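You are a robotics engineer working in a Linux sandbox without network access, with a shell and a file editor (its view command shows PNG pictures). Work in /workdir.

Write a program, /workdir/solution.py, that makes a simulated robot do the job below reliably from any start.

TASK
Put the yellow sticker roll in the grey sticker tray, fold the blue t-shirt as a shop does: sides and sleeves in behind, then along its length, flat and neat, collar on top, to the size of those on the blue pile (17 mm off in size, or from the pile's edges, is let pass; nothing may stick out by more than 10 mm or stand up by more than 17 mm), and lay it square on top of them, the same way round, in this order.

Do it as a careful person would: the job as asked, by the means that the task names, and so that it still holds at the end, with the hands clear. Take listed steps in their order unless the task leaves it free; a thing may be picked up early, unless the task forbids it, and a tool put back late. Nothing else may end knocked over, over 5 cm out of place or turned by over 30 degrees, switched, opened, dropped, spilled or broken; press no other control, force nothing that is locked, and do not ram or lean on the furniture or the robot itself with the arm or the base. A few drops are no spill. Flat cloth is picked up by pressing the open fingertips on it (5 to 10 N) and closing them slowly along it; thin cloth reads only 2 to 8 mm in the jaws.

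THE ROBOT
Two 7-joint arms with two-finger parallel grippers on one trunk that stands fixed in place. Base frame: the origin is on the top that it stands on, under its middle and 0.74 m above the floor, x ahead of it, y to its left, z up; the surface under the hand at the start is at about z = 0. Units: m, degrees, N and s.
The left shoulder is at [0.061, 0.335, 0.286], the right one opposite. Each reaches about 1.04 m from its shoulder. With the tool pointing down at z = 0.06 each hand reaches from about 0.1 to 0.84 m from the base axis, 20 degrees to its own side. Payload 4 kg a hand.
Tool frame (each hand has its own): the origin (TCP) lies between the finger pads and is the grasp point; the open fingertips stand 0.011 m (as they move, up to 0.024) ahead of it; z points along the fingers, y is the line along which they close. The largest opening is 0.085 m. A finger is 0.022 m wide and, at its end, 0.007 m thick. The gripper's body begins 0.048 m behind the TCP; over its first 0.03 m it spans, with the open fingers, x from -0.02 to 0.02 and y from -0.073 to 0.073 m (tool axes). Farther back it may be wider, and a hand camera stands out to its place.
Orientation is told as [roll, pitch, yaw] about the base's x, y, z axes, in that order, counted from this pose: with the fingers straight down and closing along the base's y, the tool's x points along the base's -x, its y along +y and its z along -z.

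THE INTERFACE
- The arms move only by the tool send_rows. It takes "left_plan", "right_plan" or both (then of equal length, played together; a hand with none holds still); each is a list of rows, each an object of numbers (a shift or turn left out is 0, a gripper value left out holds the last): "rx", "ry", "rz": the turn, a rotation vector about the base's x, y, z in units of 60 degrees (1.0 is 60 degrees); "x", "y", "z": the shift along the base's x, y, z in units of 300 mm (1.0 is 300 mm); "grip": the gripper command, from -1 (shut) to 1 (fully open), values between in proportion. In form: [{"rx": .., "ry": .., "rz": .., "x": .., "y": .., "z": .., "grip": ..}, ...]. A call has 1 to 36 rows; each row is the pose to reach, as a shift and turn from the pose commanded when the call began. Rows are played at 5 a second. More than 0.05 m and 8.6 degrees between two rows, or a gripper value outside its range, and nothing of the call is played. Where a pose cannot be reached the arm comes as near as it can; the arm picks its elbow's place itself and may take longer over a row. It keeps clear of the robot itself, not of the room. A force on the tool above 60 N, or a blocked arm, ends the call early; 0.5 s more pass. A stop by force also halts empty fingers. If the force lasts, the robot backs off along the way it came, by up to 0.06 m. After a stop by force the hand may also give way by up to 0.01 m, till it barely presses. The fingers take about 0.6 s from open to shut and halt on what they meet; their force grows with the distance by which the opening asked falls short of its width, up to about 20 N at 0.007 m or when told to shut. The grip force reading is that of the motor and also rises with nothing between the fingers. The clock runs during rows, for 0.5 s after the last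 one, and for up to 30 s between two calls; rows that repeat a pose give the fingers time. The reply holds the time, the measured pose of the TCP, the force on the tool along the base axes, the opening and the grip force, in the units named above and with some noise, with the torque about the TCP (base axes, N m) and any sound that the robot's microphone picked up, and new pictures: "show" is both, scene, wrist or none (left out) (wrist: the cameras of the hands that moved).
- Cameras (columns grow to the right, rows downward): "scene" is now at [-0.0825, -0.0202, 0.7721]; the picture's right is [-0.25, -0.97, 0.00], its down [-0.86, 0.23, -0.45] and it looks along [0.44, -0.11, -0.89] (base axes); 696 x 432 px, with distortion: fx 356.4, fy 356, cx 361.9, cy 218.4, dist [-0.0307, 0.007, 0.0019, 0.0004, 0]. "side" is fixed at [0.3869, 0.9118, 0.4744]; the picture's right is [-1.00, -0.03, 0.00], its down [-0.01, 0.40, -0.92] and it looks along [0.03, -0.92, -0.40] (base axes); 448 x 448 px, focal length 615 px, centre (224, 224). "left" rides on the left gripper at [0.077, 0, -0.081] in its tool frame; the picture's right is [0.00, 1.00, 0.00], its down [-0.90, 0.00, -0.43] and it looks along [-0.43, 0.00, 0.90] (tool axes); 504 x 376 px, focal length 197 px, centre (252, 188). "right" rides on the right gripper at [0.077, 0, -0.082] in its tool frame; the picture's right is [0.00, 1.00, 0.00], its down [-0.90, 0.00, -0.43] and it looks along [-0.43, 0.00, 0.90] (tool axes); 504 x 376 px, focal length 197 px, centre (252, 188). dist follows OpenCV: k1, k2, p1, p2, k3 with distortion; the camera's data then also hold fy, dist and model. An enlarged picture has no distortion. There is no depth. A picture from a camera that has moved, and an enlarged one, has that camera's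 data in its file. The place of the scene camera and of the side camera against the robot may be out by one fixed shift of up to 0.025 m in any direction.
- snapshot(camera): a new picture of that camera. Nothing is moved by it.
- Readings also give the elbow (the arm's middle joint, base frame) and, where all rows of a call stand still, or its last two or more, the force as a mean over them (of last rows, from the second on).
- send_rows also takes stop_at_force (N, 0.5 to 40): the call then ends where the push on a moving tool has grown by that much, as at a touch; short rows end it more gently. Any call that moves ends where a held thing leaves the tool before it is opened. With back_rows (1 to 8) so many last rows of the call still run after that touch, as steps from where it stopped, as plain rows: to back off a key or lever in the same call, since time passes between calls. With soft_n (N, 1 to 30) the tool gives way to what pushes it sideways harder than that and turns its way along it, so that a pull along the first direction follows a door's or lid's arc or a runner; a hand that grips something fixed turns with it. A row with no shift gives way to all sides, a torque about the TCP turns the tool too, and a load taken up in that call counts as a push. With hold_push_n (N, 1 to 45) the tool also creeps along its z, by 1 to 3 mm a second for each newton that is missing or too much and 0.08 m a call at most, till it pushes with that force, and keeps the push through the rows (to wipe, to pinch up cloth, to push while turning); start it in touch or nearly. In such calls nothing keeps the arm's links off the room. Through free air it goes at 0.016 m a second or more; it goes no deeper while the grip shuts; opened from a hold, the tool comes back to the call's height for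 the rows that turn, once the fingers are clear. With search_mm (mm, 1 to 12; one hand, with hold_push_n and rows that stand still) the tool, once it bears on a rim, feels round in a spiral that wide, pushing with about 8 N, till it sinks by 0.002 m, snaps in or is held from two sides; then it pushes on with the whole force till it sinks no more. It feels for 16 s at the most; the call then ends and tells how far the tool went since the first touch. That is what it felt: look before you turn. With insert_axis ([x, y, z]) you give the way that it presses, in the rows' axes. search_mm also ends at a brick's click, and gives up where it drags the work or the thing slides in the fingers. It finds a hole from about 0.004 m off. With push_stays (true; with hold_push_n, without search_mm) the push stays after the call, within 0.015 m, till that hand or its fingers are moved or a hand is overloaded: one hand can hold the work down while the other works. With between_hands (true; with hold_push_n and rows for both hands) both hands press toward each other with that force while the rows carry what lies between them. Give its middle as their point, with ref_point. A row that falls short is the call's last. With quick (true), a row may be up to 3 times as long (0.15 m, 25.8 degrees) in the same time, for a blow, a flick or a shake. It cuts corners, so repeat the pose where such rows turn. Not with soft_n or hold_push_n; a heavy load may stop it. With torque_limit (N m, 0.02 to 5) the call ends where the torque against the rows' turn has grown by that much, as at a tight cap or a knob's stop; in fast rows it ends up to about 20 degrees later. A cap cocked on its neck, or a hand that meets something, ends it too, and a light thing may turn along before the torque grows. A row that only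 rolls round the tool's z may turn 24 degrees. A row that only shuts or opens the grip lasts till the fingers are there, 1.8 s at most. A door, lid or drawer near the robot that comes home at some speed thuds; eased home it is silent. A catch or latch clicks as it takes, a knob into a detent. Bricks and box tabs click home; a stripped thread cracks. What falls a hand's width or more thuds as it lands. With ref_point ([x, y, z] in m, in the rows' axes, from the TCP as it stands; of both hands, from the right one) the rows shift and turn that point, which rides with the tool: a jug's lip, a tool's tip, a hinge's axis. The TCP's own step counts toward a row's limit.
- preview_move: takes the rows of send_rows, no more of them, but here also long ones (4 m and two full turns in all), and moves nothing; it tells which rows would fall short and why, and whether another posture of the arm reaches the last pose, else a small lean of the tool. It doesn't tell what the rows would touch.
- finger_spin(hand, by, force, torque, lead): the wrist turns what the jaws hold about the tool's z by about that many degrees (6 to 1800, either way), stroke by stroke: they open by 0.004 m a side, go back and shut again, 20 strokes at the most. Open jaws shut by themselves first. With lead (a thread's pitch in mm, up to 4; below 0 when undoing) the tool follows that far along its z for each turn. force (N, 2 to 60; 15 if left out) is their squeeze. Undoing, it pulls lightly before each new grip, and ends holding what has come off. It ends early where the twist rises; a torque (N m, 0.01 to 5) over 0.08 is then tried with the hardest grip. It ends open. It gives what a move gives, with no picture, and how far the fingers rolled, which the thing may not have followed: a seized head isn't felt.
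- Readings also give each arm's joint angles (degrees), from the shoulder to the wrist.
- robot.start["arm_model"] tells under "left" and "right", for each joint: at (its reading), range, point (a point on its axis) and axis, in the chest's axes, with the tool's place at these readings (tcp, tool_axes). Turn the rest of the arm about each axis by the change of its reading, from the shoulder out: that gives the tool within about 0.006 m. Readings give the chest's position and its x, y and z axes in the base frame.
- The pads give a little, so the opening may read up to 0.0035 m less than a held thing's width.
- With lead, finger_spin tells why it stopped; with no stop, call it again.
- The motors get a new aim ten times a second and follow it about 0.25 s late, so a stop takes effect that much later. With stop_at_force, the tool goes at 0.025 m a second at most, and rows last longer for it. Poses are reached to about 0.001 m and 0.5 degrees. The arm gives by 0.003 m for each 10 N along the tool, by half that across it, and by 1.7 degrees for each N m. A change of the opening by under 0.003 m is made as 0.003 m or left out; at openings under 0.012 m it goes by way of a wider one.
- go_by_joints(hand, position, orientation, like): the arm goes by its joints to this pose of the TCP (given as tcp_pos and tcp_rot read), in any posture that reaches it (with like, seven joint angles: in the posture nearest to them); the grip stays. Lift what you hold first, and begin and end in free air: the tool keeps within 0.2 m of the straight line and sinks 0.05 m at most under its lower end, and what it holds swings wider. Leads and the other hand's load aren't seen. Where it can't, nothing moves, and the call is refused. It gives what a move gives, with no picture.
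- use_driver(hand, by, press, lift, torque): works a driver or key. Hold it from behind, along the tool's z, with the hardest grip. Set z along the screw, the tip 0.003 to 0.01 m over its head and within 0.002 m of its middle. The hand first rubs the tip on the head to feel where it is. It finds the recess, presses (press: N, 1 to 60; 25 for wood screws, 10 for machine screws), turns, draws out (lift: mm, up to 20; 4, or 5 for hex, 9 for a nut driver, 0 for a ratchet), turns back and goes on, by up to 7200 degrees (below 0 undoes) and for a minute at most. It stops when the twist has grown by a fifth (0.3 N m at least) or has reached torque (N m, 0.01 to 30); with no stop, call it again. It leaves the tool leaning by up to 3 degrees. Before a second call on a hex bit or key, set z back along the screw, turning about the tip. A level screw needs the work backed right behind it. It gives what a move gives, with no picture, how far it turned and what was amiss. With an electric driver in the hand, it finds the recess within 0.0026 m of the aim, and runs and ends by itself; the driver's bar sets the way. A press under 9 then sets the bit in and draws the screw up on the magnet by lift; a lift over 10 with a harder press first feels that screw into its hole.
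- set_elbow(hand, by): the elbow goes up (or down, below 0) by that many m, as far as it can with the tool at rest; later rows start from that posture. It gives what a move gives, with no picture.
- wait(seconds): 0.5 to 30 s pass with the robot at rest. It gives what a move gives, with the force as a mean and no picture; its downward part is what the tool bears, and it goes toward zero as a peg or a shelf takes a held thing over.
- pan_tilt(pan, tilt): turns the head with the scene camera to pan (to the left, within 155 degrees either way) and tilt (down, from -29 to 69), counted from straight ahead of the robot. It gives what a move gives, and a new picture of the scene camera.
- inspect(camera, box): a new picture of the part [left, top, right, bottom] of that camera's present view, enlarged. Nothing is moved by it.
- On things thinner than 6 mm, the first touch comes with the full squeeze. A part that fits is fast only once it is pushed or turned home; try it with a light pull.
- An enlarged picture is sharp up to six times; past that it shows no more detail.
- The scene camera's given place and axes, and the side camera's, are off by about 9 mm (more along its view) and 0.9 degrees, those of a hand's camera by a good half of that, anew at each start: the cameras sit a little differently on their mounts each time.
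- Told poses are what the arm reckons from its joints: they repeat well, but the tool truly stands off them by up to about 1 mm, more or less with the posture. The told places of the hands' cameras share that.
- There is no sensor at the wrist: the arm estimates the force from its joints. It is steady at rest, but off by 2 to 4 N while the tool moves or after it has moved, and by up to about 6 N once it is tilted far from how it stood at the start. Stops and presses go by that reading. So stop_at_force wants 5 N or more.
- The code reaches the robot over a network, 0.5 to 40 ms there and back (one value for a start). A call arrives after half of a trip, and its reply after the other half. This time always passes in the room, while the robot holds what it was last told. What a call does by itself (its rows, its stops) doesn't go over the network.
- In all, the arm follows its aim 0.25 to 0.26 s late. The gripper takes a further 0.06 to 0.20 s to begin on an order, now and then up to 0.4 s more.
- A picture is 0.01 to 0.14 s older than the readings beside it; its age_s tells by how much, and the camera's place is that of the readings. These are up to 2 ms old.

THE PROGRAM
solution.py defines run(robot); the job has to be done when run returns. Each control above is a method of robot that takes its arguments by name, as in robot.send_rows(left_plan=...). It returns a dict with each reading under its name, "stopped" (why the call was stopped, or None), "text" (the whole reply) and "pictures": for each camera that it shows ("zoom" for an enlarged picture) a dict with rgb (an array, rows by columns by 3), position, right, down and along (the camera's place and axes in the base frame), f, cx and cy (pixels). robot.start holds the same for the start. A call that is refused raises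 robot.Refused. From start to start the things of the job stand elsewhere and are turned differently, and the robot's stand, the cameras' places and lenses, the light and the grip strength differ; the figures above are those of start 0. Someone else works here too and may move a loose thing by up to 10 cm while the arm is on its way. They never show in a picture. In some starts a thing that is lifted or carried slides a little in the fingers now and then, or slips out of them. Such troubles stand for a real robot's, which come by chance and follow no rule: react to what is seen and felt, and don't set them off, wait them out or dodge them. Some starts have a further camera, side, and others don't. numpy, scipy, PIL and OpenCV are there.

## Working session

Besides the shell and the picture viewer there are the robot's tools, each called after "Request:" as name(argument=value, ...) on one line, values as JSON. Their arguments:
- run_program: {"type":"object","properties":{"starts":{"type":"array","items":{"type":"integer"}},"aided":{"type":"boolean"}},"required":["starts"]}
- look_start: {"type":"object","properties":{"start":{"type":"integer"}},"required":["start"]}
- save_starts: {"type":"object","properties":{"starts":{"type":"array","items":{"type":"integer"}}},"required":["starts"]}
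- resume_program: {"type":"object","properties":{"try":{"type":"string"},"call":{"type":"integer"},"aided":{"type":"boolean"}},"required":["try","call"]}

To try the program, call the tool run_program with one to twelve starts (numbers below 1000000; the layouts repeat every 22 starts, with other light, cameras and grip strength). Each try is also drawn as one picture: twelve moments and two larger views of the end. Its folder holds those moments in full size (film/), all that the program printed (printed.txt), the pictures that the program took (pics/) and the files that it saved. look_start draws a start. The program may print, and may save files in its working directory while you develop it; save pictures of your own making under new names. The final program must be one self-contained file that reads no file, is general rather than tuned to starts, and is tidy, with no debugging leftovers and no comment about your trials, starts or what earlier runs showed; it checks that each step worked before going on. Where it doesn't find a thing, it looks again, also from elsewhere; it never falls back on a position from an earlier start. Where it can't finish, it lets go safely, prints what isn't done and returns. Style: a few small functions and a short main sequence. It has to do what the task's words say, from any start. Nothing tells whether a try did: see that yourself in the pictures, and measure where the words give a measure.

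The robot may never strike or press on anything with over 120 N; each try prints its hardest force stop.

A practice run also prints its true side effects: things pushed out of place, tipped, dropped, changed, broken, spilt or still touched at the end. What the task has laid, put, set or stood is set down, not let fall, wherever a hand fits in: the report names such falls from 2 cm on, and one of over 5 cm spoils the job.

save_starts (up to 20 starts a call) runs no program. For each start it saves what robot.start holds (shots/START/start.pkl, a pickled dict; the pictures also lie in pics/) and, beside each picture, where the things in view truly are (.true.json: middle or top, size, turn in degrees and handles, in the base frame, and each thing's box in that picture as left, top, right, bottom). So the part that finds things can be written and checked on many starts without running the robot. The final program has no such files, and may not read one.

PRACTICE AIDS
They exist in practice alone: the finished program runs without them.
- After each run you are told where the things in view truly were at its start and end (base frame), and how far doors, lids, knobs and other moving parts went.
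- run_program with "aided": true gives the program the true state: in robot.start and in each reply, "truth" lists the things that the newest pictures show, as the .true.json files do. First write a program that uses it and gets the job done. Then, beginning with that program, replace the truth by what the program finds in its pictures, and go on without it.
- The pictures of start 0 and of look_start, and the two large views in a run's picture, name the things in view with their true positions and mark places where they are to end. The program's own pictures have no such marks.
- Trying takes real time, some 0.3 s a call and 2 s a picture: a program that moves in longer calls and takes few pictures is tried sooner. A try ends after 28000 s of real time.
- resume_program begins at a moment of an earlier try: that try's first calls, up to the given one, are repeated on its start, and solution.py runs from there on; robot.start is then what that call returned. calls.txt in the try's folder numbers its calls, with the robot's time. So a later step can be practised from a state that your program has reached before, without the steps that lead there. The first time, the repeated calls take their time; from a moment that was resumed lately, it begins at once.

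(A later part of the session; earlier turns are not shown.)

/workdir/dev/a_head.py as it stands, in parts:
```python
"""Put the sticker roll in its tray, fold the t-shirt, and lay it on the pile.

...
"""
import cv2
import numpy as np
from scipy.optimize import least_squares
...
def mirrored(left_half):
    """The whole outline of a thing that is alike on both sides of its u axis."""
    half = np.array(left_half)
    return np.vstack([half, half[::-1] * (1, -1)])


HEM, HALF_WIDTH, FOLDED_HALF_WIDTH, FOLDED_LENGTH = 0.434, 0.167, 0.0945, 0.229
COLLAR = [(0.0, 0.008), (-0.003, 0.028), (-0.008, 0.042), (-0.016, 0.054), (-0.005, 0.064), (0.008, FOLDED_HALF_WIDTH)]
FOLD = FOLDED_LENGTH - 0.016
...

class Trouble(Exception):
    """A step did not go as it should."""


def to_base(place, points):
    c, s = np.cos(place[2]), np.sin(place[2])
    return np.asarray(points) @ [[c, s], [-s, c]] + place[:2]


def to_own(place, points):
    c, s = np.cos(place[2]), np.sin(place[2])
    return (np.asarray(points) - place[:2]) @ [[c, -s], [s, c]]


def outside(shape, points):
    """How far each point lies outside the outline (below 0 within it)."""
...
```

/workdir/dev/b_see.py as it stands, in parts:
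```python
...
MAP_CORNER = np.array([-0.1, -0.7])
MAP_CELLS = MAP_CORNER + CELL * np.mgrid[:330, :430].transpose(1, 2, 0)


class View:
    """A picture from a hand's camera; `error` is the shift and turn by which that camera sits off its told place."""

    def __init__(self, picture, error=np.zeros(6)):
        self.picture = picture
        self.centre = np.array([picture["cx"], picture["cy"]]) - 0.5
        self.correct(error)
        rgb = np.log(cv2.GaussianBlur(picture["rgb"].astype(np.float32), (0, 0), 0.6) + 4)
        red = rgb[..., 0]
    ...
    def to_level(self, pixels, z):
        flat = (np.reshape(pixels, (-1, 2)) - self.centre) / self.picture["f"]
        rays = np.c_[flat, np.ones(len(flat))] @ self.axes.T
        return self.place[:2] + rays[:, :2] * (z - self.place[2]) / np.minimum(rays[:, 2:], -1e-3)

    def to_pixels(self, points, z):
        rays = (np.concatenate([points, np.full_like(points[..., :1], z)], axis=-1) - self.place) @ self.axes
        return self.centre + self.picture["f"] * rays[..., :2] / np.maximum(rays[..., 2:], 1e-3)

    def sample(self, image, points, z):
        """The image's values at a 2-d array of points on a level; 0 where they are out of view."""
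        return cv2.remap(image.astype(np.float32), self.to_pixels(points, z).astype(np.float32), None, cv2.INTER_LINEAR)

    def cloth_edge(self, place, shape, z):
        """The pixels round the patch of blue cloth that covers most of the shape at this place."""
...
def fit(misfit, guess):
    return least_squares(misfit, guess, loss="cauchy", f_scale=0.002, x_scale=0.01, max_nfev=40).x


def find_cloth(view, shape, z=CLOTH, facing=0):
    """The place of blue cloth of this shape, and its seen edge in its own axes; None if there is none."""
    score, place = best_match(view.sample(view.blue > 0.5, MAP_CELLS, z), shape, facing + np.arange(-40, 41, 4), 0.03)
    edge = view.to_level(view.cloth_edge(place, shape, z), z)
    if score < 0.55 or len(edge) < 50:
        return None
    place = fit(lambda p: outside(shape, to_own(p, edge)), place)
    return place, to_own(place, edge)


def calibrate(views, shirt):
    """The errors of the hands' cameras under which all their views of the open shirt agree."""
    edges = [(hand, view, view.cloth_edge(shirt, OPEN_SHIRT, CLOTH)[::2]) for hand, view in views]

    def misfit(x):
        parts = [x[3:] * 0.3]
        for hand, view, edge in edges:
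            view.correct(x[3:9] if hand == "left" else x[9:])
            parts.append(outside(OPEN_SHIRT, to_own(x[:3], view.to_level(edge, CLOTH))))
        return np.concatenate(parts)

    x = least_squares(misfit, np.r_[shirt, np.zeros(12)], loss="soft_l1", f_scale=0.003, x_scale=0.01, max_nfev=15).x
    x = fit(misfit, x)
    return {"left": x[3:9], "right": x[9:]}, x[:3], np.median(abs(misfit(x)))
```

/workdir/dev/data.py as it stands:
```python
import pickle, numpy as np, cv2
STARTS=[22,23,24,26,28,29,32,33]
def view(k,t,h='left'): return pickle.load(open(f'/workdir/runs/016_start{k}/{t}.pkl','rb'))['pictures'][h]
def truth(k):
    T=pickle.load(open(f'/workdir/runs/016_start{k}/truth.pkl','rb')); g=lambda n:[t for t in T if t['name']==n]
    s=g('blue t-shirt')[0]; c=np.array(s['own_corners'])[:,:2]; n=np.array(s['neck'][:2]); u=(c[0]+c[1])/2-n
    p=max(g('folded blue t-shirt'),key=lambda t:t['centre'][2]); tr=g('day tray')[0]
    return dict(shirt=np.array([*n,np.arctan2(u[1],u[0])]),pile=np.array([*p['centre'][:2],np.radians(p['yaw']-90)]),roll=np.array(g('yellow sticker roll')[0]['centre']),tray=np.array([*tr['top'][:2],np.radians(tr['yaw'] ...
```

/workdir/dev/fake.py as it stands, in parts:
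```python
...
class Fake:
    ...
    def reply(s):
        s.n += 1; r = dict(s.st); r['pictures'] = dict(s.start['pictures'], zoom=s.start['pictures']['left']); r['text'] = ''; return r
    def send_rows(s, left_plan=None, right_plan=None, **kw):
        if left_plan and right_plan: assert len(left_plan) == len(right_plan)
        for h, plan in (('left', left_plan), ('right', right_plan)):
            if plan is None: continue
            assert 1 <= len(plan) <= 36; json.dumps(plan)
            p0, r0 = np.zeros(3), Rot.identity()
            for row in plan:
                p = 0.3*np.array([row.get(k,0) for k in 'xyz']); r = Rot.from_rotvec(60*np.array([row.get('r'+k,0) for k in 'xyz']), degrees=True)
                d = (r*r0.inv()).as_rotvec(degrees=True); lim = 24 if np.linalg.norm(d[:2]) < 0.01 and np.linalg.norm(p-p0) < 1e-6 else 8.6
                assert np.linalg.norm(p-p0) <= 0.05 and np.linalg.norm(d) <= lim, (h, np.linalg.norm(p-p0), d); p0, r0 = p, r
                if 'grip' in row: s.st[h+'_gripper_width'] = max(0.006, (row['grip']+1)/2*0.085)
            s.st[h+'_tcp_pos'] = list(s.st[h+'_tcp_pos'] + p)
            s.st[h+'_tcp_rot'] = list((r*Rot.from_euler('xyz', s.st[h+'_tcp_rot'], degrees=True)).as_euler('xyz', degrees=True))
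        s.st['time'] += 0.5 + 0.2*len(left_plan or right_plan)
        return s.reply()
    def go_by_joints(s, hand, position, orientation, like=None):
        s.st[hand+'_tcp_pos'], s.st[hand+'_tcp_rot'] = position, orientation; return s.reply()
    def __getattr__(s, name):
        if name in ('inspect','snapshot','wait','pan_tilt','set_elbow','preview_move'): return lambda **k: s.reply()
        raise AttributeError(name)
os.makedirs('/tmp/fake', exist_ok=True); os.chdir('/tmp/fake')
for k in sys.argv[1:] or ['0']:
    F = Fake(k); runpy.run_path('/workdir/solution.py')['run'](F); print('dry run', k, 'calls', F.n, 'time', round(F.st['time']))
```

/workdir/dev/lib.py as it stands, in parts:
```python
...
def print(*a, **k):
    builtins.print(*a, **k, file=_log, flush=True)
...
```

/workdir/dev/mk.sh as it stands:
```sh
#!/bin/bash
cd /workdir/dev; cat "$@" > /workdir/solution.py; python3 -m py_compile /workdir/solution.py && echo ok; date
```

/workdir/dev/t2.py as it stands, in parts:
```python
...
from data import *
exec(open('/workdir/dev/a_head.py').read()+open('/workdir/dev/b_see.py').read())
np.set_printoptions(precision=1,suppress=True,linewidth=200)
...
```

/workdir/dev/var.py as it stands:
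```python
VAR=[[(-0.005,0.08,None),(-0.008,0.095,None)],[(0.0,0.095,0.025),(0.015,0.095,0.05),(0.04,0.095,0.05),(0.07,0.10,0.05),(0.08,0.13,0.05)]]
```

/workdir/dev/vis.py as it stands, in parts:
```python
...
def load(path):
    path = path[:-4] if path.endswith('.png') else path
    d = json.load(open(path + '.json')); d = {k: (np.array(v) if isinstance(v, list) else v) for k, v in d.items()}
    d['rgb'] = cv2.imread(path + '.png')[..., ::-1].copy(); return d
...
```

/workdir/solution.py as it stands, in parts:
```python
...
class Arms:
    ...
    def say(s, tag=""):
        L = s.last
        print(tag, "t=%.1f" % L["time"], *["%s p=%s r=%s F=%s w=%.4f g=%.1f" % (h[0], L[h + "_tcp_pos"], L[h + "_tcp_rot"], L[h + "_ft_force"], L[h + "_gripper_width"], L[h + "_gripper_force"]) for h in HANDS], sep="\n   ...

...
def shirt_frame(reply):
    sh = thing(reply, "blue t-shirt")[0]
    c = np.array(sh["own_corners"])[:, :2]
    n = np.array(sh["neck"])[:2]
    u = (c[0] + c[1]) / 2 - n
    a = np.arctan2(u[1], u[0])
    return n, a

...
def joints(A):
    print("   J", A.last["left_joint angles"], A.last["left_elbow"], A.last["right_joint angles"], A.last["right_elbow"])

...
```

View /workdir/pics/m.png

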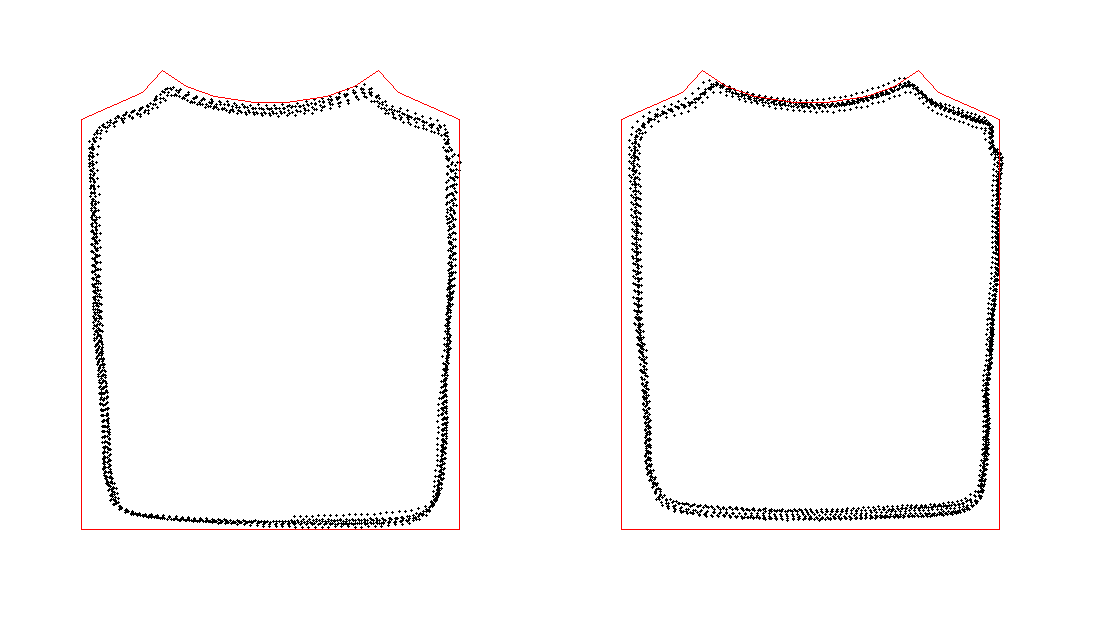

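```bash
cd /workdir; python3 - <<'EOF'
s=open('dev/a_head.py').read()
a=s.index('HEM, HALF_WIDTH'); b=s.index('class Trouble')
s=s[:a]+'''HEM, HALF_WIDTH, CREASE, FOLD = 0.435, 0.166, 0.0945, 0.213
COLLAR = [(0.0, 0.009), (-0.003, 0.028), (-0.008, 0.043), (-0.015, 0.053), (-0.003, 0.068), (0.007, CREASE)]
SLEEVE = [(0.032, 0.156), (0.052, 0.194), (0.094, 0.263), (0.185, 0.206), (0.169, HALF_WIDTH)]
OPEN_SHIRT = mirrored(COLLAR + SLEEVE + [(HEM, HALF_WIDTH)])
STRIP = mirrored(COLLAR + [(HEM, CREASE)])
HALF_FOLDED = np.vstack([STRIP[:len(STRIP) // 2], OPEN_SHIRT[len(OPEN_SHIRT) // 2:]])
PACKET = mirrored(COLLAR + [(FOLD, CREASE)])
PILE = mirrored([(0.002, 0.009), (-0.001, 0.028), (-0.009, 0.049), (0.002, 0.063), (0.013, 0.087), (0.098, 0.088),
                 (0.193, 0.082), (0.204, 0.074), (0.208, 0.01)])
TRAY = mirrored([(-0.065, 0.05), (0.065, 0.05)])
CLOTH, TRAY_RIM, TRAY_FLOOR, ROLL_HEIGHT = 0.003, 0.022, 0.004, 0.024


'''+s[b:]
open('dev/a_head.py','w').write(s)
EOF
cat >> dev/b_see.py <<'EOF'
def find_pile(view):
    """The place of the pile's top shirt and its height, which its apparent size tells; None if there is none."""
    score, place = best_match(view.sample(view.blue > 0.5, MAP_CELLS, 0.04), PILE, np.arange(-40, 41, 4), 0.03)
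    edge = view.cloth_edge(place, PILE, 0.04)
    if score < 0.7 or len(edge) < 50:
        return None
    x = fit(lambda x: outside(PILE, to_own(x[:3], view.to_level(edge, x[3] - 0.004))), [*place, 0.04])
    return x[:3], x[3]


def find_tray(view):
    """The tray's place, or None."""
    blue = cv2.GaussianBlur(view.blue, (0, 0), 1.5)
    grey = np.clip(blue / 0.1, 0, 1) * (blue < 0.26) * np.clip(-view.light / 0.25, 0, 1) * (view.light > -1.3)
    evidence = view.sample(np.maximum(grey, view.yellow > 0.45), MAP_CELLS, 0.7 * TRAY_RIM)
    score, place = best_match(evidence, TRAY, np.arange(0, 180, 6), 0.015)
    return place if score > 0.45 else None


def find_roll(view, pile, pile_top):
    """The middle of the roll, be it on the pile or down on the table; None if there is none."""
    count, patches, stats, _ = cv2.connectedComponentsWithStats(((view.yellow > 0.6) & (view.light > -1.2)).astype(np.uint8))
    for patch in 1 + np.argsort(-stats[1:, cv2.CC_STAT_AREA])[:3]:
        hull = cv2.convexHull(np.argwhere(patches == patch)[:, ::-1].astype(np.int32))[:, 0]
        for base in (pile_top, 0):
            z = base + ROLL_HEIGHT / 2
            middle, size, _ = cv2.minAreaRect(view.to_level(hull, z).astype(np.float32))
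            if not base or outside(PILE, to_own(pile, middle))[0] < 0.005:
                break
        if 0.03 < min(size) < 0.065 and max(size) < 0.13:
            return np.array([*middle, z])
    return None


def find_far_edge(view, shirt):
    """The x at which the table ends beyond the hem: where the picture darkens most sharply."""
    xs = to_base(shirt, (HEM, 0))[0] + np.arange(0.0, 0.16, 0.002)
    grid = np.stack(np.meshgrid(xs, shirt[1] + np.arange(-0.1, 0.15, 0.005), indexing="ij"), axis=-1)
    light = view.sample(view.light, grid, 0)
    clear = cv2.dilate(view.sample(view.blue, grid, 0), np.ones((5, 1))) < 0.3
    drop = (light[:-2] - light[2:]) * clear[1:-1]
    return xs[1 + int(np.median(drop.argmax(0)))]


EOF
cat > dev/t3.py <<'EOF'
import sys,time; sys.path.insert(0,'/workdir/dev')
from data import *
exec(open('/workdir/dev/a_head.py').read()+open('/workdir/dev/b_see.py').read())
np.set_printoptions(precision=1,suppress=True,linewidth=200)
U=np.array([1000,1000,57.3]); E=pickle.load(open('/workdir/dev/err.pkl','rb'))
bm=best_match
def best_match(*a):
    global SC; r=bm(*a); SC=r[0]; return r
for k in STARTS:
    T=truth(k); V=lambda t,h='left':View(view(k,t,h),E[k][h]); s='%d pile'%k
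    for t in ('v0','v1','pile'):
        r=find_pile(V(t)); s+=' %s z%.0f (%.2f)'%(np.r_[to_base(r[0],(0.0985,0))-T['pile'][:2],r[0][2]-T['pile'][2]]*U,r[1]*1000,SC) if r else ' None(%.2f)'%SC
    s+=' edge %.3f %.3f'%(find_far_edge(V('v1','right'),T['shirt']),find_far_edge(V('v2','right'),T['shirt']))
    s+='\n   tray'
    for t in ('v0','v1','hover','overtray','tray'):
        p=find_tray(V(t)); s+=' %s (%.2f)'%(None if p is None else (p-T['tray'])[:2]*1000,SC)
    s+=' roll'
    for t in ('v0','v1','hover','tray'):
        p=find_roll(V(t),*r); s+=' %s'%(None if p is None else (p-(T['roll'] if t!='tray' else [*T['tray'][:2],0.016]))*1000)
    print(s)
EOF
python3 dev/t3.py
```

```text
22 pile [-0.6  2.2  1.2] z44 (0.77) [-7.5  1.1  0.8] z46 (0.76) [-4.1  0.8  0.8] z43 (0.81) edge 0.669 0.669
   tray [-3.  4.] (0.76) [-6.  1.] (0.83) [-15.   4.] (0.65) [0. 4.] (0.86) [0. 1.] (0.68) roll [-0.8  2.8  1.3] [-3.7 -0.9  1.3] [-1.9  1.6  1.3] [-5.8  2.3 -4. ]
23 pile [3.6 3.3 0.1] z40 (0.77) [-4.2  2.4  0. ] z42 (0.78) [-3.   3.6  0. ] z41 (0.77) edge 0.618 0.618
   tray [0. 3.] (0.77) [-3.  3.] (0.82) [-15.   6.] (0.61) [3. 6.] (0.87) [0. 6.] (0.81) roll [ 1.6  4.7 -0.9] [-3.3  2.6 -0.9] [ 1.5  6.9 -0.9] [248.1 -54.8  37.1]
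24 pile [1.7 0.3 0.9] z46 (0.79) [-3.1  2.1  0.5] z48 (0.78) [0.1 2.8 0.4] z46 (0.83) edge 0.671 0.671
   tray [-3.  0.] (0.82) [-3.  0.] (0.86) [18.  3.] (0.58) [0. 0.] (0.83) [0. 0.] (0.65) roll [1.3 1.9 3.5] [0.  2.5 3.5] [ 2.2 -0.7  3.5] [-3.4 -2.  -4. ]
26 pile [2.7 1.8 1.1] z43 (0.78) [-3.4  2.6  1. ] z45 (0.78) [-1.5  3.8  0.7] z44 (0.82) edge 0.622 0.620
   tray [-1.  2.] (0.82) [-4.  2.] (0.83) [14. -4.] (0.57) [2. 2.] (0.84) [-1.  2.] (0.64) roll [1.9 3.2 1.7] [1.3 3.3 1.7] [1.8 5.4 1.7] [-4.   4.4 -4. ]
28 pile [2.9 2.3 0.1] z43 (0.77) [-4.6  3.6  0.3] z46 (0.77) [-2.5  2.8  0.4] z42 (0.81) edge 0.620 0.620
   tray [-2.  1.] (0.79) [-5.  1.] (0.88) [-17.   4.] (0.65) [4. 4.] (0.87) [1. 1.] (0.70) roll [2.2 1.4 0.1] [-0.8  1.   0.1] [0.4 0.8 0.1] [-4.3  1.  -4. ]
29 pile [ 1.4  1.5 -0.1] z47 (0.78) [-2.8  4.7  0.3] z48 (0.76) [0.6 3.5 0.2] z45 (0.81) edge 0.670 0.670
   tray [-3.  2.] (0.77) [-3.  5.] (0.84) [ 9. -1.] (0.58) [0. 2.] (0.77) [ 0. -1.] (0.57) roll [ 1.7 -0.9  2.8] [0.1 1.  2.8] [ 2.5 -0.9  2.8] [-8.4  0.6 -4. ]
32 pile [ 0.9  1.6 -0. ] z44 (0.79) [-5.   4.1 -0.1] z48 (0.76) [-0.8  3.3 -0.1] z44 (0.82) edge 0.669 0.669
   tray [0. 1.] (0.77) [-3.  1.] (0.86) [-3.  1.] (0.64) [3. 1.] (0.82) [0. 1.] (0.69) roll [1.7 0.3 2.3] [-0.3  0.1  2.3] [2.2 0.5 2.3] [-4.3 -0.6 -4. ]
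33 pile [ 3.1  0.7 -0.2] z43 (0.78) [-2.7  3.9  0.2] z47 (0.76) [0.9 3.5 0. ] z41 (0.81) edge 0.670 0.670
   tray [-1.  1.] (0.84) [2. 4.] (0.86) [-250.  289.] (0.67) [ 5. -2.] (0.87) [2. 1.] (0.68) roll [ 3.8 -1.4 -0.6] [ 2.5 -0.2 -0.6] [ 3.2  2.1 -0.6] [-3.2  2.4 -4. ]
```

```bash
cd /workdir; python3 - <<'EOF'
s=open('dev/b_see.py').read()
a=s.index('def find_cloth'); b=s.index('def calibrate')
s=s[:a]+'''def find_cloth(view, shape, facing=0, folded=False):
    """Blue cloth of this shape, or None.  The length and width of a folded one are measured too."""
    z = 2 * CLOTH if folded else CLOTH
    score, place = best_match(view.sample(view.blue > 0.5, MAP_CELLS, z), shape, facing + np.arange(-40, 41, 4), 0.03)
    edge = view.to_level(view.cloth_edge(place, shape, z), z)
    if score < 0.55 or len(edge) < 50:
        return None
    size = shape.max(0)

    def misfit(x):
        return outside(shape * (1 + folded * x[3:] / size), to_own(x[:3], edge))

    x = fit(misfit, [*place, 0, 0])
    return Cloth(x[:3], *(size + folded * x[3:]), np.percentile(abs(misfit(x)), 98))


'''+s[b:]
s=s.replace('''class View:''','''Cloth = namedtuple("Cloth", "place length half_width raggedness")


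class View:''').replace("transpose(1, 2, 0)\n\n\nCloth","transpose(1, 2, 0)\nCloth")
open('dev/b_see.py','w').write(s)
s=open('dev/a_head.py').read()
s=s.replace('import cv2\n','from collections import namedtuple\n\nimport cv2\n')
open('dev/a_head.py','w').write(s)
EOF
cat > dev/c_arms.py <<'EOF'
# ---------------------------------------------------------------- moving

SIDE = {"left": 1, "right": -1}
WIDE = 0.085
X, Y, Z, LEAN, YAW, GAP = 0, 1, 2, slice(3, 5), 5, 6


def unit(angle):
    return np.array([np.cos(angle), np.sin(angle)])


def shoulder(hand):
    return np.array([0.061, 0.335 * SIDE[hand], 0.286])


def turn_of(pose):
    lean = pose[LEAN]
    return Rotation.from_rotvec([-lean[1], lean[0], 0], degrees=True) * Rotation.from_euler("z", pose[YAW], degrees=True)


def tcp_of(pose):
    """The fingertips swing forward as the jaws close; the TCP lies that far behind them."""
    ahead = np.sqrt(0.057 ** 2 - (max(pose[GAP], 0.003) / 2 - 0.005) ** 2) - 0.0328
    return pose[:3] + turn_of(pose).apply([0, 0, ahead])


def at(hand, xy, z, yaw, gap, lean=(0, 0), give=None):
    """A pose: the fingertips' place, the lean of the wrist along x and y, the yaw and the opening.

    Where the wrist would be too near to its shoulder or too far from it, it leans further along `give`."""
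    out = np.array(xy) - shoulder(hand)[:2]
    give = out / np.linalg.norm(out) if give is None else give
    for extra in [*sorted(range(-35, 36), key=abs), 0]:
        pose = np.array([*xy, z, *(lean + extra * give), yaw, gap])
        wrist = pose[:3] + turn_of(pose).apply([0, 0, 0.334]) - shoulder(hand)
        if np.hypot(*wrist[:2]) > 0.285 and np.linalg.norm(wrist) < 0.70:
            break
    return pose


def changed(pose, shift=(0, 0), up=0.0, gap=None):
    return np.array([*(pose[:3] + [*shift, up]), *pose[3:GAP], pose[GAP] if gap is None else gap])


class Arms:
    """Both arms, and the poses that they were last told."""

    def __init__(self, robot):
        self.robot, self.reply = robot, robot.start
        self.pose = {hand: np.array([0, 0, 0, 0, 0, 180, self.opening(hand)]) for hand in SIDE}
        for hand in SIDE:
            self.take_stock(hand)

    def opening(self, hand):
        return self.reply[hand + "_gripper_width"]

    def take_stock(self, hand):
        """Go on from the measured pose."""
        pose = self.pose[hand].copy()
        turn = Rotation.from_euler("xyz", self.reply[hand + "_tcp_rot"], degrees=True)
        up = turn.apply([0, 0, 1])
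        pose[LEAN] = np.degrees(np.arccos(min(up[2], 1))) * up[:2] / max(np.hypot(*up[:2]), 1e-9)
        pose[YAW] += (turn_of(pose).inv() * turn).as_rotvec(degrees=True)[2]
        pose[:3] += self.reply[hand + "_tcp_pos"] - tcp_of(pose)
        self.pose[hand] = pose

    def by_joints(self, hand, pose, like):
        """Go to the pose in a posture that leaves every joint room for the job."""
        self.reply = self.robot.go_by_joints(hand=hand, position=tcp_of(pose).tolist(), like=like,
                                             orientation=turn_of(pose).as_euler("xyz", degrees=True).tolist())
        self.pose[hand] = changed(pose, gap=self.pose[hand][GAP])
        self.take_stock(hand)

    def row(self, hand, pose):
        shift = (tcp_of(pose) - tcp_of(self.pose[hand])) / 0.3
        turn = (turn_of(pose) * turn_of(self.pose[hand]).inv()).as_rotvec(degrees=True) / 60
        return dict(zip(("x", "y", "z", "rx", "ry", "rz", "grip"), map(float, [*shift, *turn, 2 * min(pose[GAP] / WIDE, 1) - 1])))

    def move(self, ways, step=0.04, **options):
        """Take each hand through its poses (one, or as many as the other hand); Trouble if it does not get there."""
        ways = np.array([np.vstack([self.pose[hand], way]) for hand, way in ways.items()]).transpose(1, 0, 2), list(ways)
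        stations, hands = ways
        rows = []
        for start, end in zip(stations, stations[1:]):
            count = max(max(np.linalg.norm(d[:3]) / step, np.linalg.norm(d[3:GAP]) / 7.5) for d in end - start)
            rows += list(np.linspace(start, end, max(int(np.ceil(count)), 1) + 1)[1:])
        for first in range(0, len(rows), 36):
            part = rows[first:first + 36]
            plans = {hand + "_plan": [self.row(hand, poses[i]) for poses in part] for i, hand in enumerate(hands)}
            self.reply = self.robot.send_rows(**plans, **options)
            self.pose.update(zip(hands, part[-1]))
            if self.reply["stopped"] or "out of reach" in self.reply["text"]:
                short = max(np.linalg.norm(tcp_of(self.pose[hand]) - self.reply[hand + "_tcp_pos"]) for hand in hands)
                for hand in hands:
                    self.take_stock(hand)
                if self.reply["stopped"] or short > 0.008:
                    raise Trouble(self.reply["stopped"] or "a hand could not reach its pose")

    def lift(self, hands, up):
        self.move({hand: changed(self.pose[hand], up=up) for hand in hands})


EOF
cat > dev/d_steps.py <<'EOF'
# ---------------------------------------------------------------- the job

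LOOK_HEIGHT = 0.32
Pinch = namedtuple("Pinch", "point inward gap yaw lean")


class Job:
    """The arms, and what their cameras last showed."""

    def __init__(self, robot):
        self.arms = Arms(robot)
        self.error = {hand: np.zeros(6) for hand in SIDE}
        self.shirt = self.pile = self.pile_top = self.far_edge = None

    def look(self, **spots):
        """The views from above these spots (x, y, yaw)."""
        poses = {hand: at(hand, spot[:2], LOOK_HEIGHT, spot[2], WIDE) for hand, spot in spots.items()}
        self.arms.move({hand: [pose, pose] for hand, pose in poses.items()}, show="wrist")
        return {hand: self.view(hand) for hand in spots}

    def view(self, hand):
        return View(self.arms.reply["pictures"][hand], self.error[hand])

    def search(self, hand, spot, finder, name):
        """What the finder makes of the view from above the spot, or else from round about it."""
        for dx, dy in ((0, 0), (0.04, -0.05), (-0.04, 0.05), (0.08, 0.03)):
            found = finder(self.look(**{hand: (spot[0] + dx, spot[1] + dy, spot[2])})[hand])
            if found is not None:
                return found
        raise Trouble(f"the {name} was not found")

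    def park(self, hand):
        xy, yaw = ((0.42, 0.24), 270) if hand == "left" else ((0.40, -0.27), 135)
        self.arms.move({hand: at(hand, xy, 0.26, yaw, WIDE)})

    def see_shirt(self, shape, facing=0, folded=False):
        self.park("left")
        middle = to_base(self.shirt.place, (shape.min(0) + shape.max(0)) / 2)
        self.shirt = self.search("right", (middle[0], middle[1] + 0.02, 90),
                                 lambda view: find_cloth(view, shape, facing, folded), "t-shirt")

    def see_pile(self):
        middle = (0.47, 0.24) if self.pile is None else to_base(self.pile, (0.1, 0))
        self.pile, self.pile_top = self.search("left", (middle[0], middle[1] - 0.05, 270), find_pile, "pile")


def survey(job):
    """Find the shirt and the table's far edge, and by the shirt's outline the true places of the cameras."""
    job.arms.by_joints("left", at("left", (0.42, 0.22), LOOK_HEIGHT, 180, WIDE), [10, 15, 0, 82, 0, 83, -10])
    job.arms.by_joints("right", at("right", (0.42, -0.15), LOOK_HEIGHT, 180, WIDE), [25, 18, 0, 80, 0, 82, -25])
    for _ in range(3):
        shirt = job.search("right", (0.42, -0.15, 180), lambda view: find_cloth(view, OPEN_SHIRT), "t-shirt")
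        x, y = to_base(shirt.place, (0.22, 0))
        first = job.look(left=(0.42, 0.2, 180), right=(x + 0.04, y, 180))
        second = job.look(left=(0.40, 0.2, 270), right=(x, y - 0.03, 90))
        error, place, misfit = calibrate([*first.items(), *second.items()], shirt.place)
        if misfit < 0.0012:
            job.error, job.shirt = error, shirt._replace(place=place)
            job.far_edge = find_far_edge(job.view("right"), place)
            return
    raise Trouble("the views of the t-shirt do not agree")


def roll_to_tray(job):
    """Move the roll till it is seen to lie in the tray."""
    arms = job.arms
    job.park("right")
    job.see_pile()
    for _ in range(5):
        tray = job.search("left", (0.33, 0.25, 180), find_tray, "sticker tray")
        roll = job.search("left", (0.36, 0.25, 180), lambda view: find_roll(view, job.pile, job.pile_top), "sticker roll")
        if outside(TRAY, to_own(tray, roll[:2]))[0] < -0.03:
            return
        try:
            carry_roll(job, roll, tray)
        except Trouble as trouble:
            print("sticker roll:", trouble)
            arms.move({"left": changed(arms.pose["left"], gap=0.066)})
        arms.lift(["left"], 0.06)
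    raise Trouble("the sticker roll is not in the tray")


def carry_roll(job, roll, tray):
    arms = job.arms
    lean = max(np.linalg.norm(at("left", xy, 0.02, 0, 0)[LEAN]) for xy in (roll[:2], tray[:2])) + 3

    def holding(xy, base, gap):
        """The pose with the middle of the roll in the pads, if it lies on this base."""
        out = xy - shoulder("left")[:2]
        bearing = np.arctan2(out[1], out[0])
        tips = xy - 0.004 * np.sin(np.radians(lean)) * unit(bearing)
        return at("left", tips, base + 0.008, 180 + np.degrees(bearing), gap, lean * unit(bearing))

    base = roll[2] - ROLL_HEIGHT / 2
    over = holding(roll[:2], base + 0.05, WIDE)
    arms.move({"left": [over, over]}, show="wrist")
    seen = find_roll(job.view("left"), job.pile, job.pile_top)
    if seen is None or np.linalg.norm(seen - roll) > 0.012:
        raise Trouble("it has moved")
    spot = (seen[:2] + roll[:2]) / 2
    arms.move({"left": holding(spot, base, 0.08)}, step=0.025)
    arms.move({"left": [holding(spot, base, gap) for gap in (0.065, 0.052)]})
    arms.move({"left": changed(arms.pose["left"], gap=0)})
    if arms.opening("left") < 0.015:
        raise Trouble("the fingers missed it")
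    clear = max(job.pile_top, TRAY_RIM) + 0.012
    arms.move({"left": [changed(holding(xy, z, 0.052), gap=0) for xy, z in
                        ((spot, clear), (tray[:2], clear), (tray[:2], TRAY_FLOOR + 0.001))]}, step=0.03)
    arms.move({"left": changed(arms.pose["left"], gap=0.066)})


def pinch_pose(hand, pinch, gap, z, tilt=0.0):
    """The inner finger stands on the pinch's point, whatever the opening."""
    centre = pinch.point - pinch.inward * max(gap, 0.006) / 2
    across = np.array([-pinch.inward[1], pinch.inward[0]])
    return at(hand, centre, z, pinch.yaw, gap, pinch.lean - tilt * pinch.inward, give=across)


def take_up(arms, pinches, z, least, thickness=0.0):
    """Press the open fingers on the cloth by its edge, and draw the outer one in; Trouble if too little is caught."""
    def way(hand, steps):
        pinch = pinches[hand]
        return [pinch_pose(hand, pinch, gap, z + up, np.degrees(thickness / (max(gap, 0.018) + 0.007)))
                for gap, up in steps(pinch.gap)]

    arms.move({hand: way(hand, lambda gap: [(gap, 0.07), (gap, 0.02), (gap, 0.008), (gap, 0)]) for hand in pinches})
    arms.move({hand: way(hand, lambda gap: [(g, 0) for g in (*np.linspace(gap, 0.014, 5)[1:], 0)]) for hand in pinches})
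    if min(arms.opening(hand) for hand in pinches) < least:
        raise Trouble("the fingers missed the cloth")


def let_go(arms, onward):
    """Open in the air, so that the pinched edge drops flat, and leave onward, the way that cannot hook it."""
    arms.move({hand: changed(arms.pose[hand], gap=0.022) for hand in onward})
    arms.move({hand: [changed(arms.pose[hand], way * far, up, 0.045) for far, up in ((0.014, 0), (0.035, 0.008), (0.04, 0.05))]
               for hand, way in onward.items()})


def turn_over(arms, pinches, reaches, heights):
    """Swing the pinched edge over a crease that lies `reach` inward of each pinch, to end at that height."""
    def arc(hand):
        pinch, reach, height = pinches[hand], reaches[hand], heights[hand]
        span = reach + np.sqrt(reach ** 2 - (height - 0.012) ** 2) - 0.003
        return [pinch_pose(hand, pinch._replace(point=pinch.point + pinch.inward * span * t), 0,
                           0.003 + 0.7 * reach * np.sin(np.pi * t) + (height - 0.003) * t)
                for t in np.linspace(0, 1, 3 + int(max(reaches.values()) / 0.013))[1:]]

    arms.move({hand: arc(hand) for hand in pinches})
    let_go(arms, {hand: pinch.inward for hand, pinch in pinches.items()})


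SLEEVE_PINCH, SIDE_PINCH, SIDE_HEIGHTS = (0.102, 0.234, 0.026), (0.395, 0.139, 0.030), (0.035, 0.024)
HEM_MARGIN, HEM_HEIGHT, HEM_INSET, FOLD_AT = 0.030, 0.04, 0.025, 0.217
NECK_PINCH, NECK_GAP, NECK_INSET, DROP, LAY_SHORT = 0.038, 0.042, 0.022, 0.05, 0.0


def fold_side(job, near):
    """Fold in the side of the hand `near`, which takes the sleeve while the other takes the hem."""
    far = "right" if near == "left" else "left"
    place, side = job.shirt.place, SIDE[near]
    inward, yaw = unit(place[2] - side * np.pi / 2), 180 + np.degrees(place[2])
    spots = {near: SLEEVE_PINCH, far: SIDE_PINCH}
    pinches = {hand: Pinch(to_base(place, (u, side * v)), inward, gap, yaw, np.zeros(2)) for hand, (u, v, gap) in spots.items()}
    job.arms.move({near: pinch_pose(near, pinches[near], 0.03, 0.12)})
    take_up(job.arms, pinches, 0.0, 0.0017)
    turn_over(job.arms, pinches, {hand: v - CREASE for hand, (_, v, _) in spots.items()}, dict(zip((near, far), SIDE_HEIGHTS)))


def slide(arms, start, end, presses, z, gap):
    """Press on the cloth at these spots (u, v, yaw) and slide it from one place to another."""
    def way(hand, steps):
        u, v, yaw = presses[hand]
        places = [(start + (end - start) * t, up) for t, up in steps]
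        return [at(hand, to_base(place, (u, v)), z + up, yaw + np.degrees(place[2]), gap) for place, up in places]

    arms.move({hand: way(hand, [(0, 0.07), (0, 0.02), (0, 0.008), (0, 0), (0, 0)]) for hand in presses})
    arms.move({hand: way(hand, [(1, 0), (1, 0)]) for hand in presses}, step=0.018)
    arms.lift(presses, 0.07)


def room_by_pile(job):
    """The y at which the pile begins."""
    return to_base(job.pile, PILE)[:, 1].min() - 0.01


def centre_shirt(job):
    """Slide the half folded shirt to where both hands reach all of it."""
    goal = np.array([min(0.175, job.far_edge - HEM - 0.012), min(-0.03, room_by_pile(job) - CREASE - 0.025), 0])
    job.arms.move({"right": at("right", to_base(job.shirt.place, (0.36, 0.05)), 0.15, 180, 0.02)})
    slide(job.arms, job.shirt.place, goal, {"left": (0.09, 0.06, 180), "right": (0.33, 0.05, 180)}, 0.002, 0.02)
    job.shirt = job.shirt._replace(place=goal)


def end_pinches(cloth, u, inward, gap, inset):
    """A pinch for each hand near the corners of one end of the cloth, its camera and wrist facing outward."""
    across = unit(cloth.place[2] + np.pi / 2)
    leftward = np.sign(across[1])
    yaw = np.degrees(np.arctan2(*(leftward * across)[::-1]))
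    return {hand: Pinch(to_base(cloth.place, (u, side * leftward * (cloth.half_width - inset))), inward * unit(cloth.place[2]),
                        gap, yaw + 90 + 90 * side, 4 * side * leftward * across) for hand, side in SIDE.items()}


def fold_length(job):
    """Bring the hem up to the collar."""
    u = job.shirt.length - HEM_MARGIN
    pinches = end_pinches(job.shirt, u, -1, HEM_MARGIN + 0.004, HEM_INSET)
    job.arms.move({"right": pinch_pose("right", pinches["right"], 0.03, 0.12)})
    take_up(job.arms, pinches, 0.001, 0.0017)
    turn_over(job.arms, pinches, dict.fromkeys(SIDE, u - FOLD_AT - 0.003), dict.fromkeys(SIDE, HEM_HEIGHT))


def spin_packet(job):
    """Spin the packet half round under one hand, into the open."""
    place = job.shirt.place
    start = np.array([*to_base(place, (FOLD / 2, 0)), place[2]])
    end = np.array([0.40, min(-0.06, room_by_pile(job) - 0.17), np.radians(-188)])
    job.park("right")
    slide(job.arms, start, end, {"left": (0, 0, 270)}, 0.006, 0.08)
    job.shirt = job.shirt._replace(place=np.array([end[0] + FOLD / 2, end[1], np.pi]))


def lay_on_pile(job):
    """Lift the packet by its collar end, set its fold on the pile's far edge and lay it over towards the robot."""
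    arms, packet, top = job.arms, job.shirt, job.pile_top
    pinches = end_pinches(packet, NECK_PINCH, 1, NECK_GAP, NECK_INSET)
    arms.move({"right": pinch_pose("right", pinches["right"], 0.03, 0.12)})
    take_up(arms, pinches, 0.003, 0.004, thickness=0.005)
    length = packet.length - NECK_PINCH + 0.008
    quarter = np.linspace(0, np.pi / 2, 12)[1:]
    arms.move({hand: [pinch_pose(hand, pinch._replace(point=pinch.point + pinch.inward * 0.1 * (1 - np.cos(a))), 0,
                                 0.003 + (length + top + 0.025) * np.sin(a), 11 * np.cos(a)) for a in quarter]
               for hand, pinch in pinches.items()})
    pile = Cloth(job.pile, FOLD, packet.half_width, 0)
    far = 0.0985 + (packet.length + 0.015) / 2
    run = np.sqrt(length ** 2 - (DROP - 0.018) ** 2) - LAY_SHORT

    def over(hand, u, z, tilt):
        return pinch_pose(hand, end_pinches(pile, u, -1, 0, NECK_INSET)[hand], 0, top + z, -tilt)

    arms.move({hand: [over(hand, far + 0.01, length + up, 25) for up in (0.025, 0)] for hand in SIDE}, step=0.03)
    arms.move({hand: [over(hand, far + 0.01 - (run + 0.01) * np.sin(a) ** 1.15, DROP + (length - DROP) * abs(np.cos(a)) ** 1.15,
                           25 * (1 - a / quarter[-1])) for a in quarter] for hand in SIDE})
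    let_go(arms, dict.fromkeys(SIDE, -unit(job.pile[2])))


def work(job):
    survey(job)
    roll_to_tray(job)
    job.see_shirt(OPEN_SHIRT)
    fold_side(job, "left")
    job.see_shirt(HALF_FOLDED)
    centre_shirt(job)
    job.see_shirt(HALF_FOLDED)
    fold_side(job, "right")
    job.see_shirt(STRIP, folded=True)
    fold_length(job)
    job.see_shirt(PACKET, folded=True)
    spin_packet(job)
    job.see_shirt(PACKET, facing=180, folded=True)
    job.see_pile()
    lay_on_pile(job)
    job.park("right")
    job.look(left=(*(to_base(job.pile, (0.1, 0)) - (0, 0.05)), 270))


def run(robot):
    job = Job(robot)
    try:
        work(job)
    except Trouble as trouble:
        print("Not done:", trouble)
EOF
cat > dev/z_dev.py <<'EOF'


# ---- dev add-on
import builtins, time, traceback, pickle
_log = open("log.txt", "w"); _print = builtins.print
def log(*a): _print(*a, file=_log, flush=True)
def print(*a): _print(*a); log(*a)
_L = {0:(0.186,-0.1),1:(0.169,-0.143),2:(0.16,-0.137),3:(0.159,-0.167),4:(0.139,-0.145),5:(0.175,-0.122),6:(0.111,-0.159),7:(0.178,-0.169),8:(0.187,-0.179),9:(0.166,-0.19),10:(0.128,-0.175),11:(0.203,-0.175)}
r3 = lambda x, n=3: np.round(np.asarray(x, float), n).tolist()
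class Spy:
    def __init__(s, robot): s.r, s.start, s.Refused, s.n = robot, robot.start, robot.Refused, 0
    def __getattr__(s, name):
        def call(**k):
            L = getattr(s.r, name)(**k); s.n += 1; s.last = L
            if name not in ("inspect", "snapshot"):
                log(s.n, "t=%.1f" % L["time"], *["%s %s F=%s w=%.4f J=%s" % (h[0], r3(L[h+"_tcp_pos"]), r3(L[h+"_ft_force"],0), L[h+"_gripper_width"], [int(j) for j in L[h+"_joint angles"]]) for h in SIDE if h+"_plan" in k or k.get("hand") == h])
                for l in L["text"].split("\n"):
                    if "out of reach" in l or l.startswith("stopped") or "sound" in l: log("  !!", l[:200])
            return L
        return call
def shirt_truth(reply):
    for t in reply.get("truth") or []:
        if t["name"] == "blue t-shirt": log("  TRUTH", {k: t[k] for k in ("neck", "corners", "own_corners", "top_z")})
def closeup(job, hand, xy, z, r):
    v = job.view(hand); q = v.to_pixels(np.array(xy) + np.array([[1,1],[1,-1],[-1,1],[-1,-1]])*r, z)
    job.arms.robot.inspect(camera=hand, box=[max(0,int(q[:,0].min())), max(0,int(q[:,1].min())), min(504,int(q[:,0].max())), min(376,int(q[:,1].max()))])
def traced(f):
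    def g(*a, **k):
        log(">>", f.__name__, *[x for x in a if isinstance(x, str)]); return f(*a, **k)
    return g
for _n in "survey roll_to_tray fold_side centre_shirt fold_length spin_packet lay_on_pile take_up turn_over let_go".split(): globals()[_n] = traced(globals()[_n])
_see = Job.see_shirt
def _see2(job, shape, *a, **k):
    try: _see(job, shape, *a, **k)
    finally:
        c = job.shirt; log("  SEEN", r3(c.place[:2],4), round(np.degrees(c.place[2]),1), r3(c[1:],4)); shirt_truth(job.arms.reply)
        if shape is STRIP or shape is PACKET: closeup(job, "right", to_base(c.place, (shape.min(0)+shape.max(0))/2), 0, (shape.max(0)-shape.min(0))/2+0.025)
Job.see_shirt = _see2
def run(robot):
    T0 = time.time(); spy = Spy(robot); job = Job(spy)
    necks = [t["neck"][:2] for t in robot.start.get("truth") or [] if "neck" in t]
    if necks and "VAR" in globals():
        k = min(_L, key=lambda k: np.linalg.norm(np.array(_L[k]) - necks[0])); globals().update(VAR.get(k, {})); log("variant", VAR.get(k))
    try:
        work(job)
    except Trouble as t: print("Not done:", t)
    except Exception: log(traceback.format_exc()); print("CRASH", traceback.format_exc()[-200:])
    pickle.dump({k: v for k, v in vars(job).items() if k not in ("arms", "shirt")}, open("job.pkl", "wb"))
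    try:
        shirt_truth(job.arms.reply); closeup(job, "left", to_base(job.pile, (0.1, 0)), 0.05, 0.15)
        if "side" in robot.start["pictures"]: spy.inspect(camera="side", box=[0, 200, 280, 420])
    except Exception as e: log("end", repr(e))
    log("real", round(time.time() - T0))
EOF
cat > dev/build.sh <<'EOF'
#!/bin/bash
cd /workdir/dev; echo "${1:-VAR={\}}" > var.py; ./mk.sh a_head.py b_see.py c_arms.py d_steps.py var.py z_dev.py
EOF
chmod +x dev/build.sh; dev/build.sh
python3 - <<'EOF'
# mock: feed the saved wrist views, and fake the folded shapes
s=open('/workdir/dev/fake.py').read()
s=s.replace("F = Fake(k); runpy.run_path('/workdir/solution.py')['run'](F);","""F = Fake(k); G = runpy.run_path('/workdir/solution.py')['run'].__globals__ if 0 else {}; exec(open('/workdir/solution.py').read(), G); patch(G, F); G['run'](F);""")
s=s.replace("os.makedirs(","""def patch(G, F):
    st = {'roll': 0}
    def find_cloth(view, shape, facing=0, folded=False):
        p = np.array([0.5,-0.06,np.pi]) if facing else np.array([0.17,-0.04,0.02]) if folded else np.array([0.17,-0.12,0.05])
        return G['Cloth'](p, *shape.max(0), 0.003)
    def find_roll(*a):
        st['roll'] += 1; return np.array([0.53,0.25,0.054]) if st['roll'] < 3 else np.array([0.2,0.25,0.012])
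    G.update(find_cloth=find_cloth, find_roll=find_roll, find_tray=lambda v: np.array([0.2,0.25,1.]), find_pile=lambda v: (np.array([0.41,0.28,0.05]), 0.042),
             find_far_edge=lambda *a: 0.62, calibrate=lambda v, p: ({h: np.zeros(6) for h in ('left','right')}, p, 0.0004))
os.makedirs(""")
s=s.replace("s.st[h+'_gripper_width'] = max(0.006, (row['grip']+1)/2*0.085)","s.st[h+'_gripper_width'] = max(0.05 if s.st['time'] < 45 and s.st[h+'_gripper_width'] > 0.045 else 0.006, (row['grip']+1)/2*0.085)")
open('/workdir/dev/fake.py','w').write(s)
EOF
dev/fake.py 0; cut -c1-150 /tmp/fake/log.txt | tail -22
```

```text
ok
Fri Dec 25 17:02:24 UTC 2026
dry run 0 calls 72 time 145
55 t=112.9 l [0.4, -0.06, 0.018] F=[0.0, 0.0, 0.0] w=0.0800 J=[11, 33, 47, 77, -24, 79, -144]
56 t=113.8 l [0.4, -0.06, 0.088] F=[0.0, 0.0, 0.0] w=0.0800 J=[11, 33, 47, 77, -24, 79, -144]
57 t=119.5 l [0.42, 0.24, 0.27] F=[0.0, 0.0, 0.0] w=0.0850 J=[11, 33, 47, 77, -24, 79, -144]
58 t=121.4 r [0.408, -0.04, 0.33] F=[0.0, 0.0, 0.0] w=0.0850 J=[24, 25, -14, 79, 6, 76, 140]
  SEEN [0.5, -0.06] 180.0 [0.213, 0.0945, 0.003]
  TRUTH {'neck': [0.186, -0.1, 0.002], 'corners': [[0.274, 0.152, 0.003], [0.274, -0.352, 0.003], [0.62, -0.266, 0.002], [0.62, 0.067, 0.002]], 'own_c
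60 t=122.7 l [0.51, 0.235, 0.33] F=[0.0, 0.0, 0.0] w=0.0850 J=[11, 33, 47, 77, -24, 79, -144]
>> lay_on_pile
61 t=124.4 r [0.477, -0.134, 0.143] F=[0.0, 0.0, 0.0] w=0.0300 J=[24, 25, -14, 79, 6, 76, 140]
>> take_up
62 t=127.5 l [0.485, 0.014, 0.025] F=[0.0, 0.0, 0.0] w=0.0420 J=[11, 33, 47, 77, -24, 79, -144] r [0.485, -0.134, 0.025] F=[0.0, 0.0, 0.0] w=0.0420 J=
63 t=129.0 l [0.47, 0.014, 0.027] F=[0.0, 0.0, 0.0] w=0.0060 J=[11, 33, 47, 77, -24, 79, -144] r [0.47, -0.134, 0.027] F=[0.0, 0.0, 0.0] w=0.0060 J=[2
64 t=131.7 l [0.365, 0.014, 0.277] F=[0.0, 0.0, 0.0] w=0.0060 J=[11, 33, 47, 77, -24, 79, -144] r [0.365, -0.134, 0.277] F=[0.0, 0.0, 0.0] w=0.0060 J=
65 t=135.4 l [0.621, 0.365, 0.247] F=[0.0, 0.0, 0.0] w=0.0060 J=[11, 33, 47, 77, -24, 79, -144] r [0.629, 0.214, 0.246] F=[0.0, 0.0, 0.0] w=0.0060 J=[
66 t=138.1 l [0.442, 0.356, 0.116] F=[0.0, 0.0, 0.0] w=0.0060 J=[11, 33, 47, 77, -24, 79, -144] r [0.449, 0.208, 0.116] F=[0.0, 0.0, 0.0] w=0.0060 J=[
>> let_go
67 t=138.8 l [0.442, 0.356, 0.116] F=[0.0, 0.0, 0.0] w=0.0220 J=[11, 33, 47, 77, -24, 79, -144] r [0.449, 0.208, 0.116] F=[0.0, 0.0, 0.0] w=0.0220 J=[
68 t=140.1 l [0.402, 0.354, 0.163] F=[0.0, 0.0, 0.0] w=0.0450 J=[11, 33, 47, 77, -24, 79, -144] r [0.409, 0.206, 0.163] F=[0.0, 0.0, 0.0] w=0.0450 J=[
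69 t=143.2 r [0.4, -0.27, 0.27] F=[0.0, 0.0, 0.0] w=0.0850 J=[24, 25, -14, 79, 6, 76, 140]
70 t=145.1 l [0.51, 0.235, 0.33] F=[0.0, 0.0, 0.0] w=0.0850 J=[11, 33, 47, 77, -24, 79, -144]
  TRUTH {'neck': [0.186, -0.1, 0.002], 'corners': [[0.274, 0.152, 0.003], [0.274, -0.352, 0.003], [0.62, -0.266, 0.002], [0.62, 0.067, 0.002]], 'own_c
real 0
```

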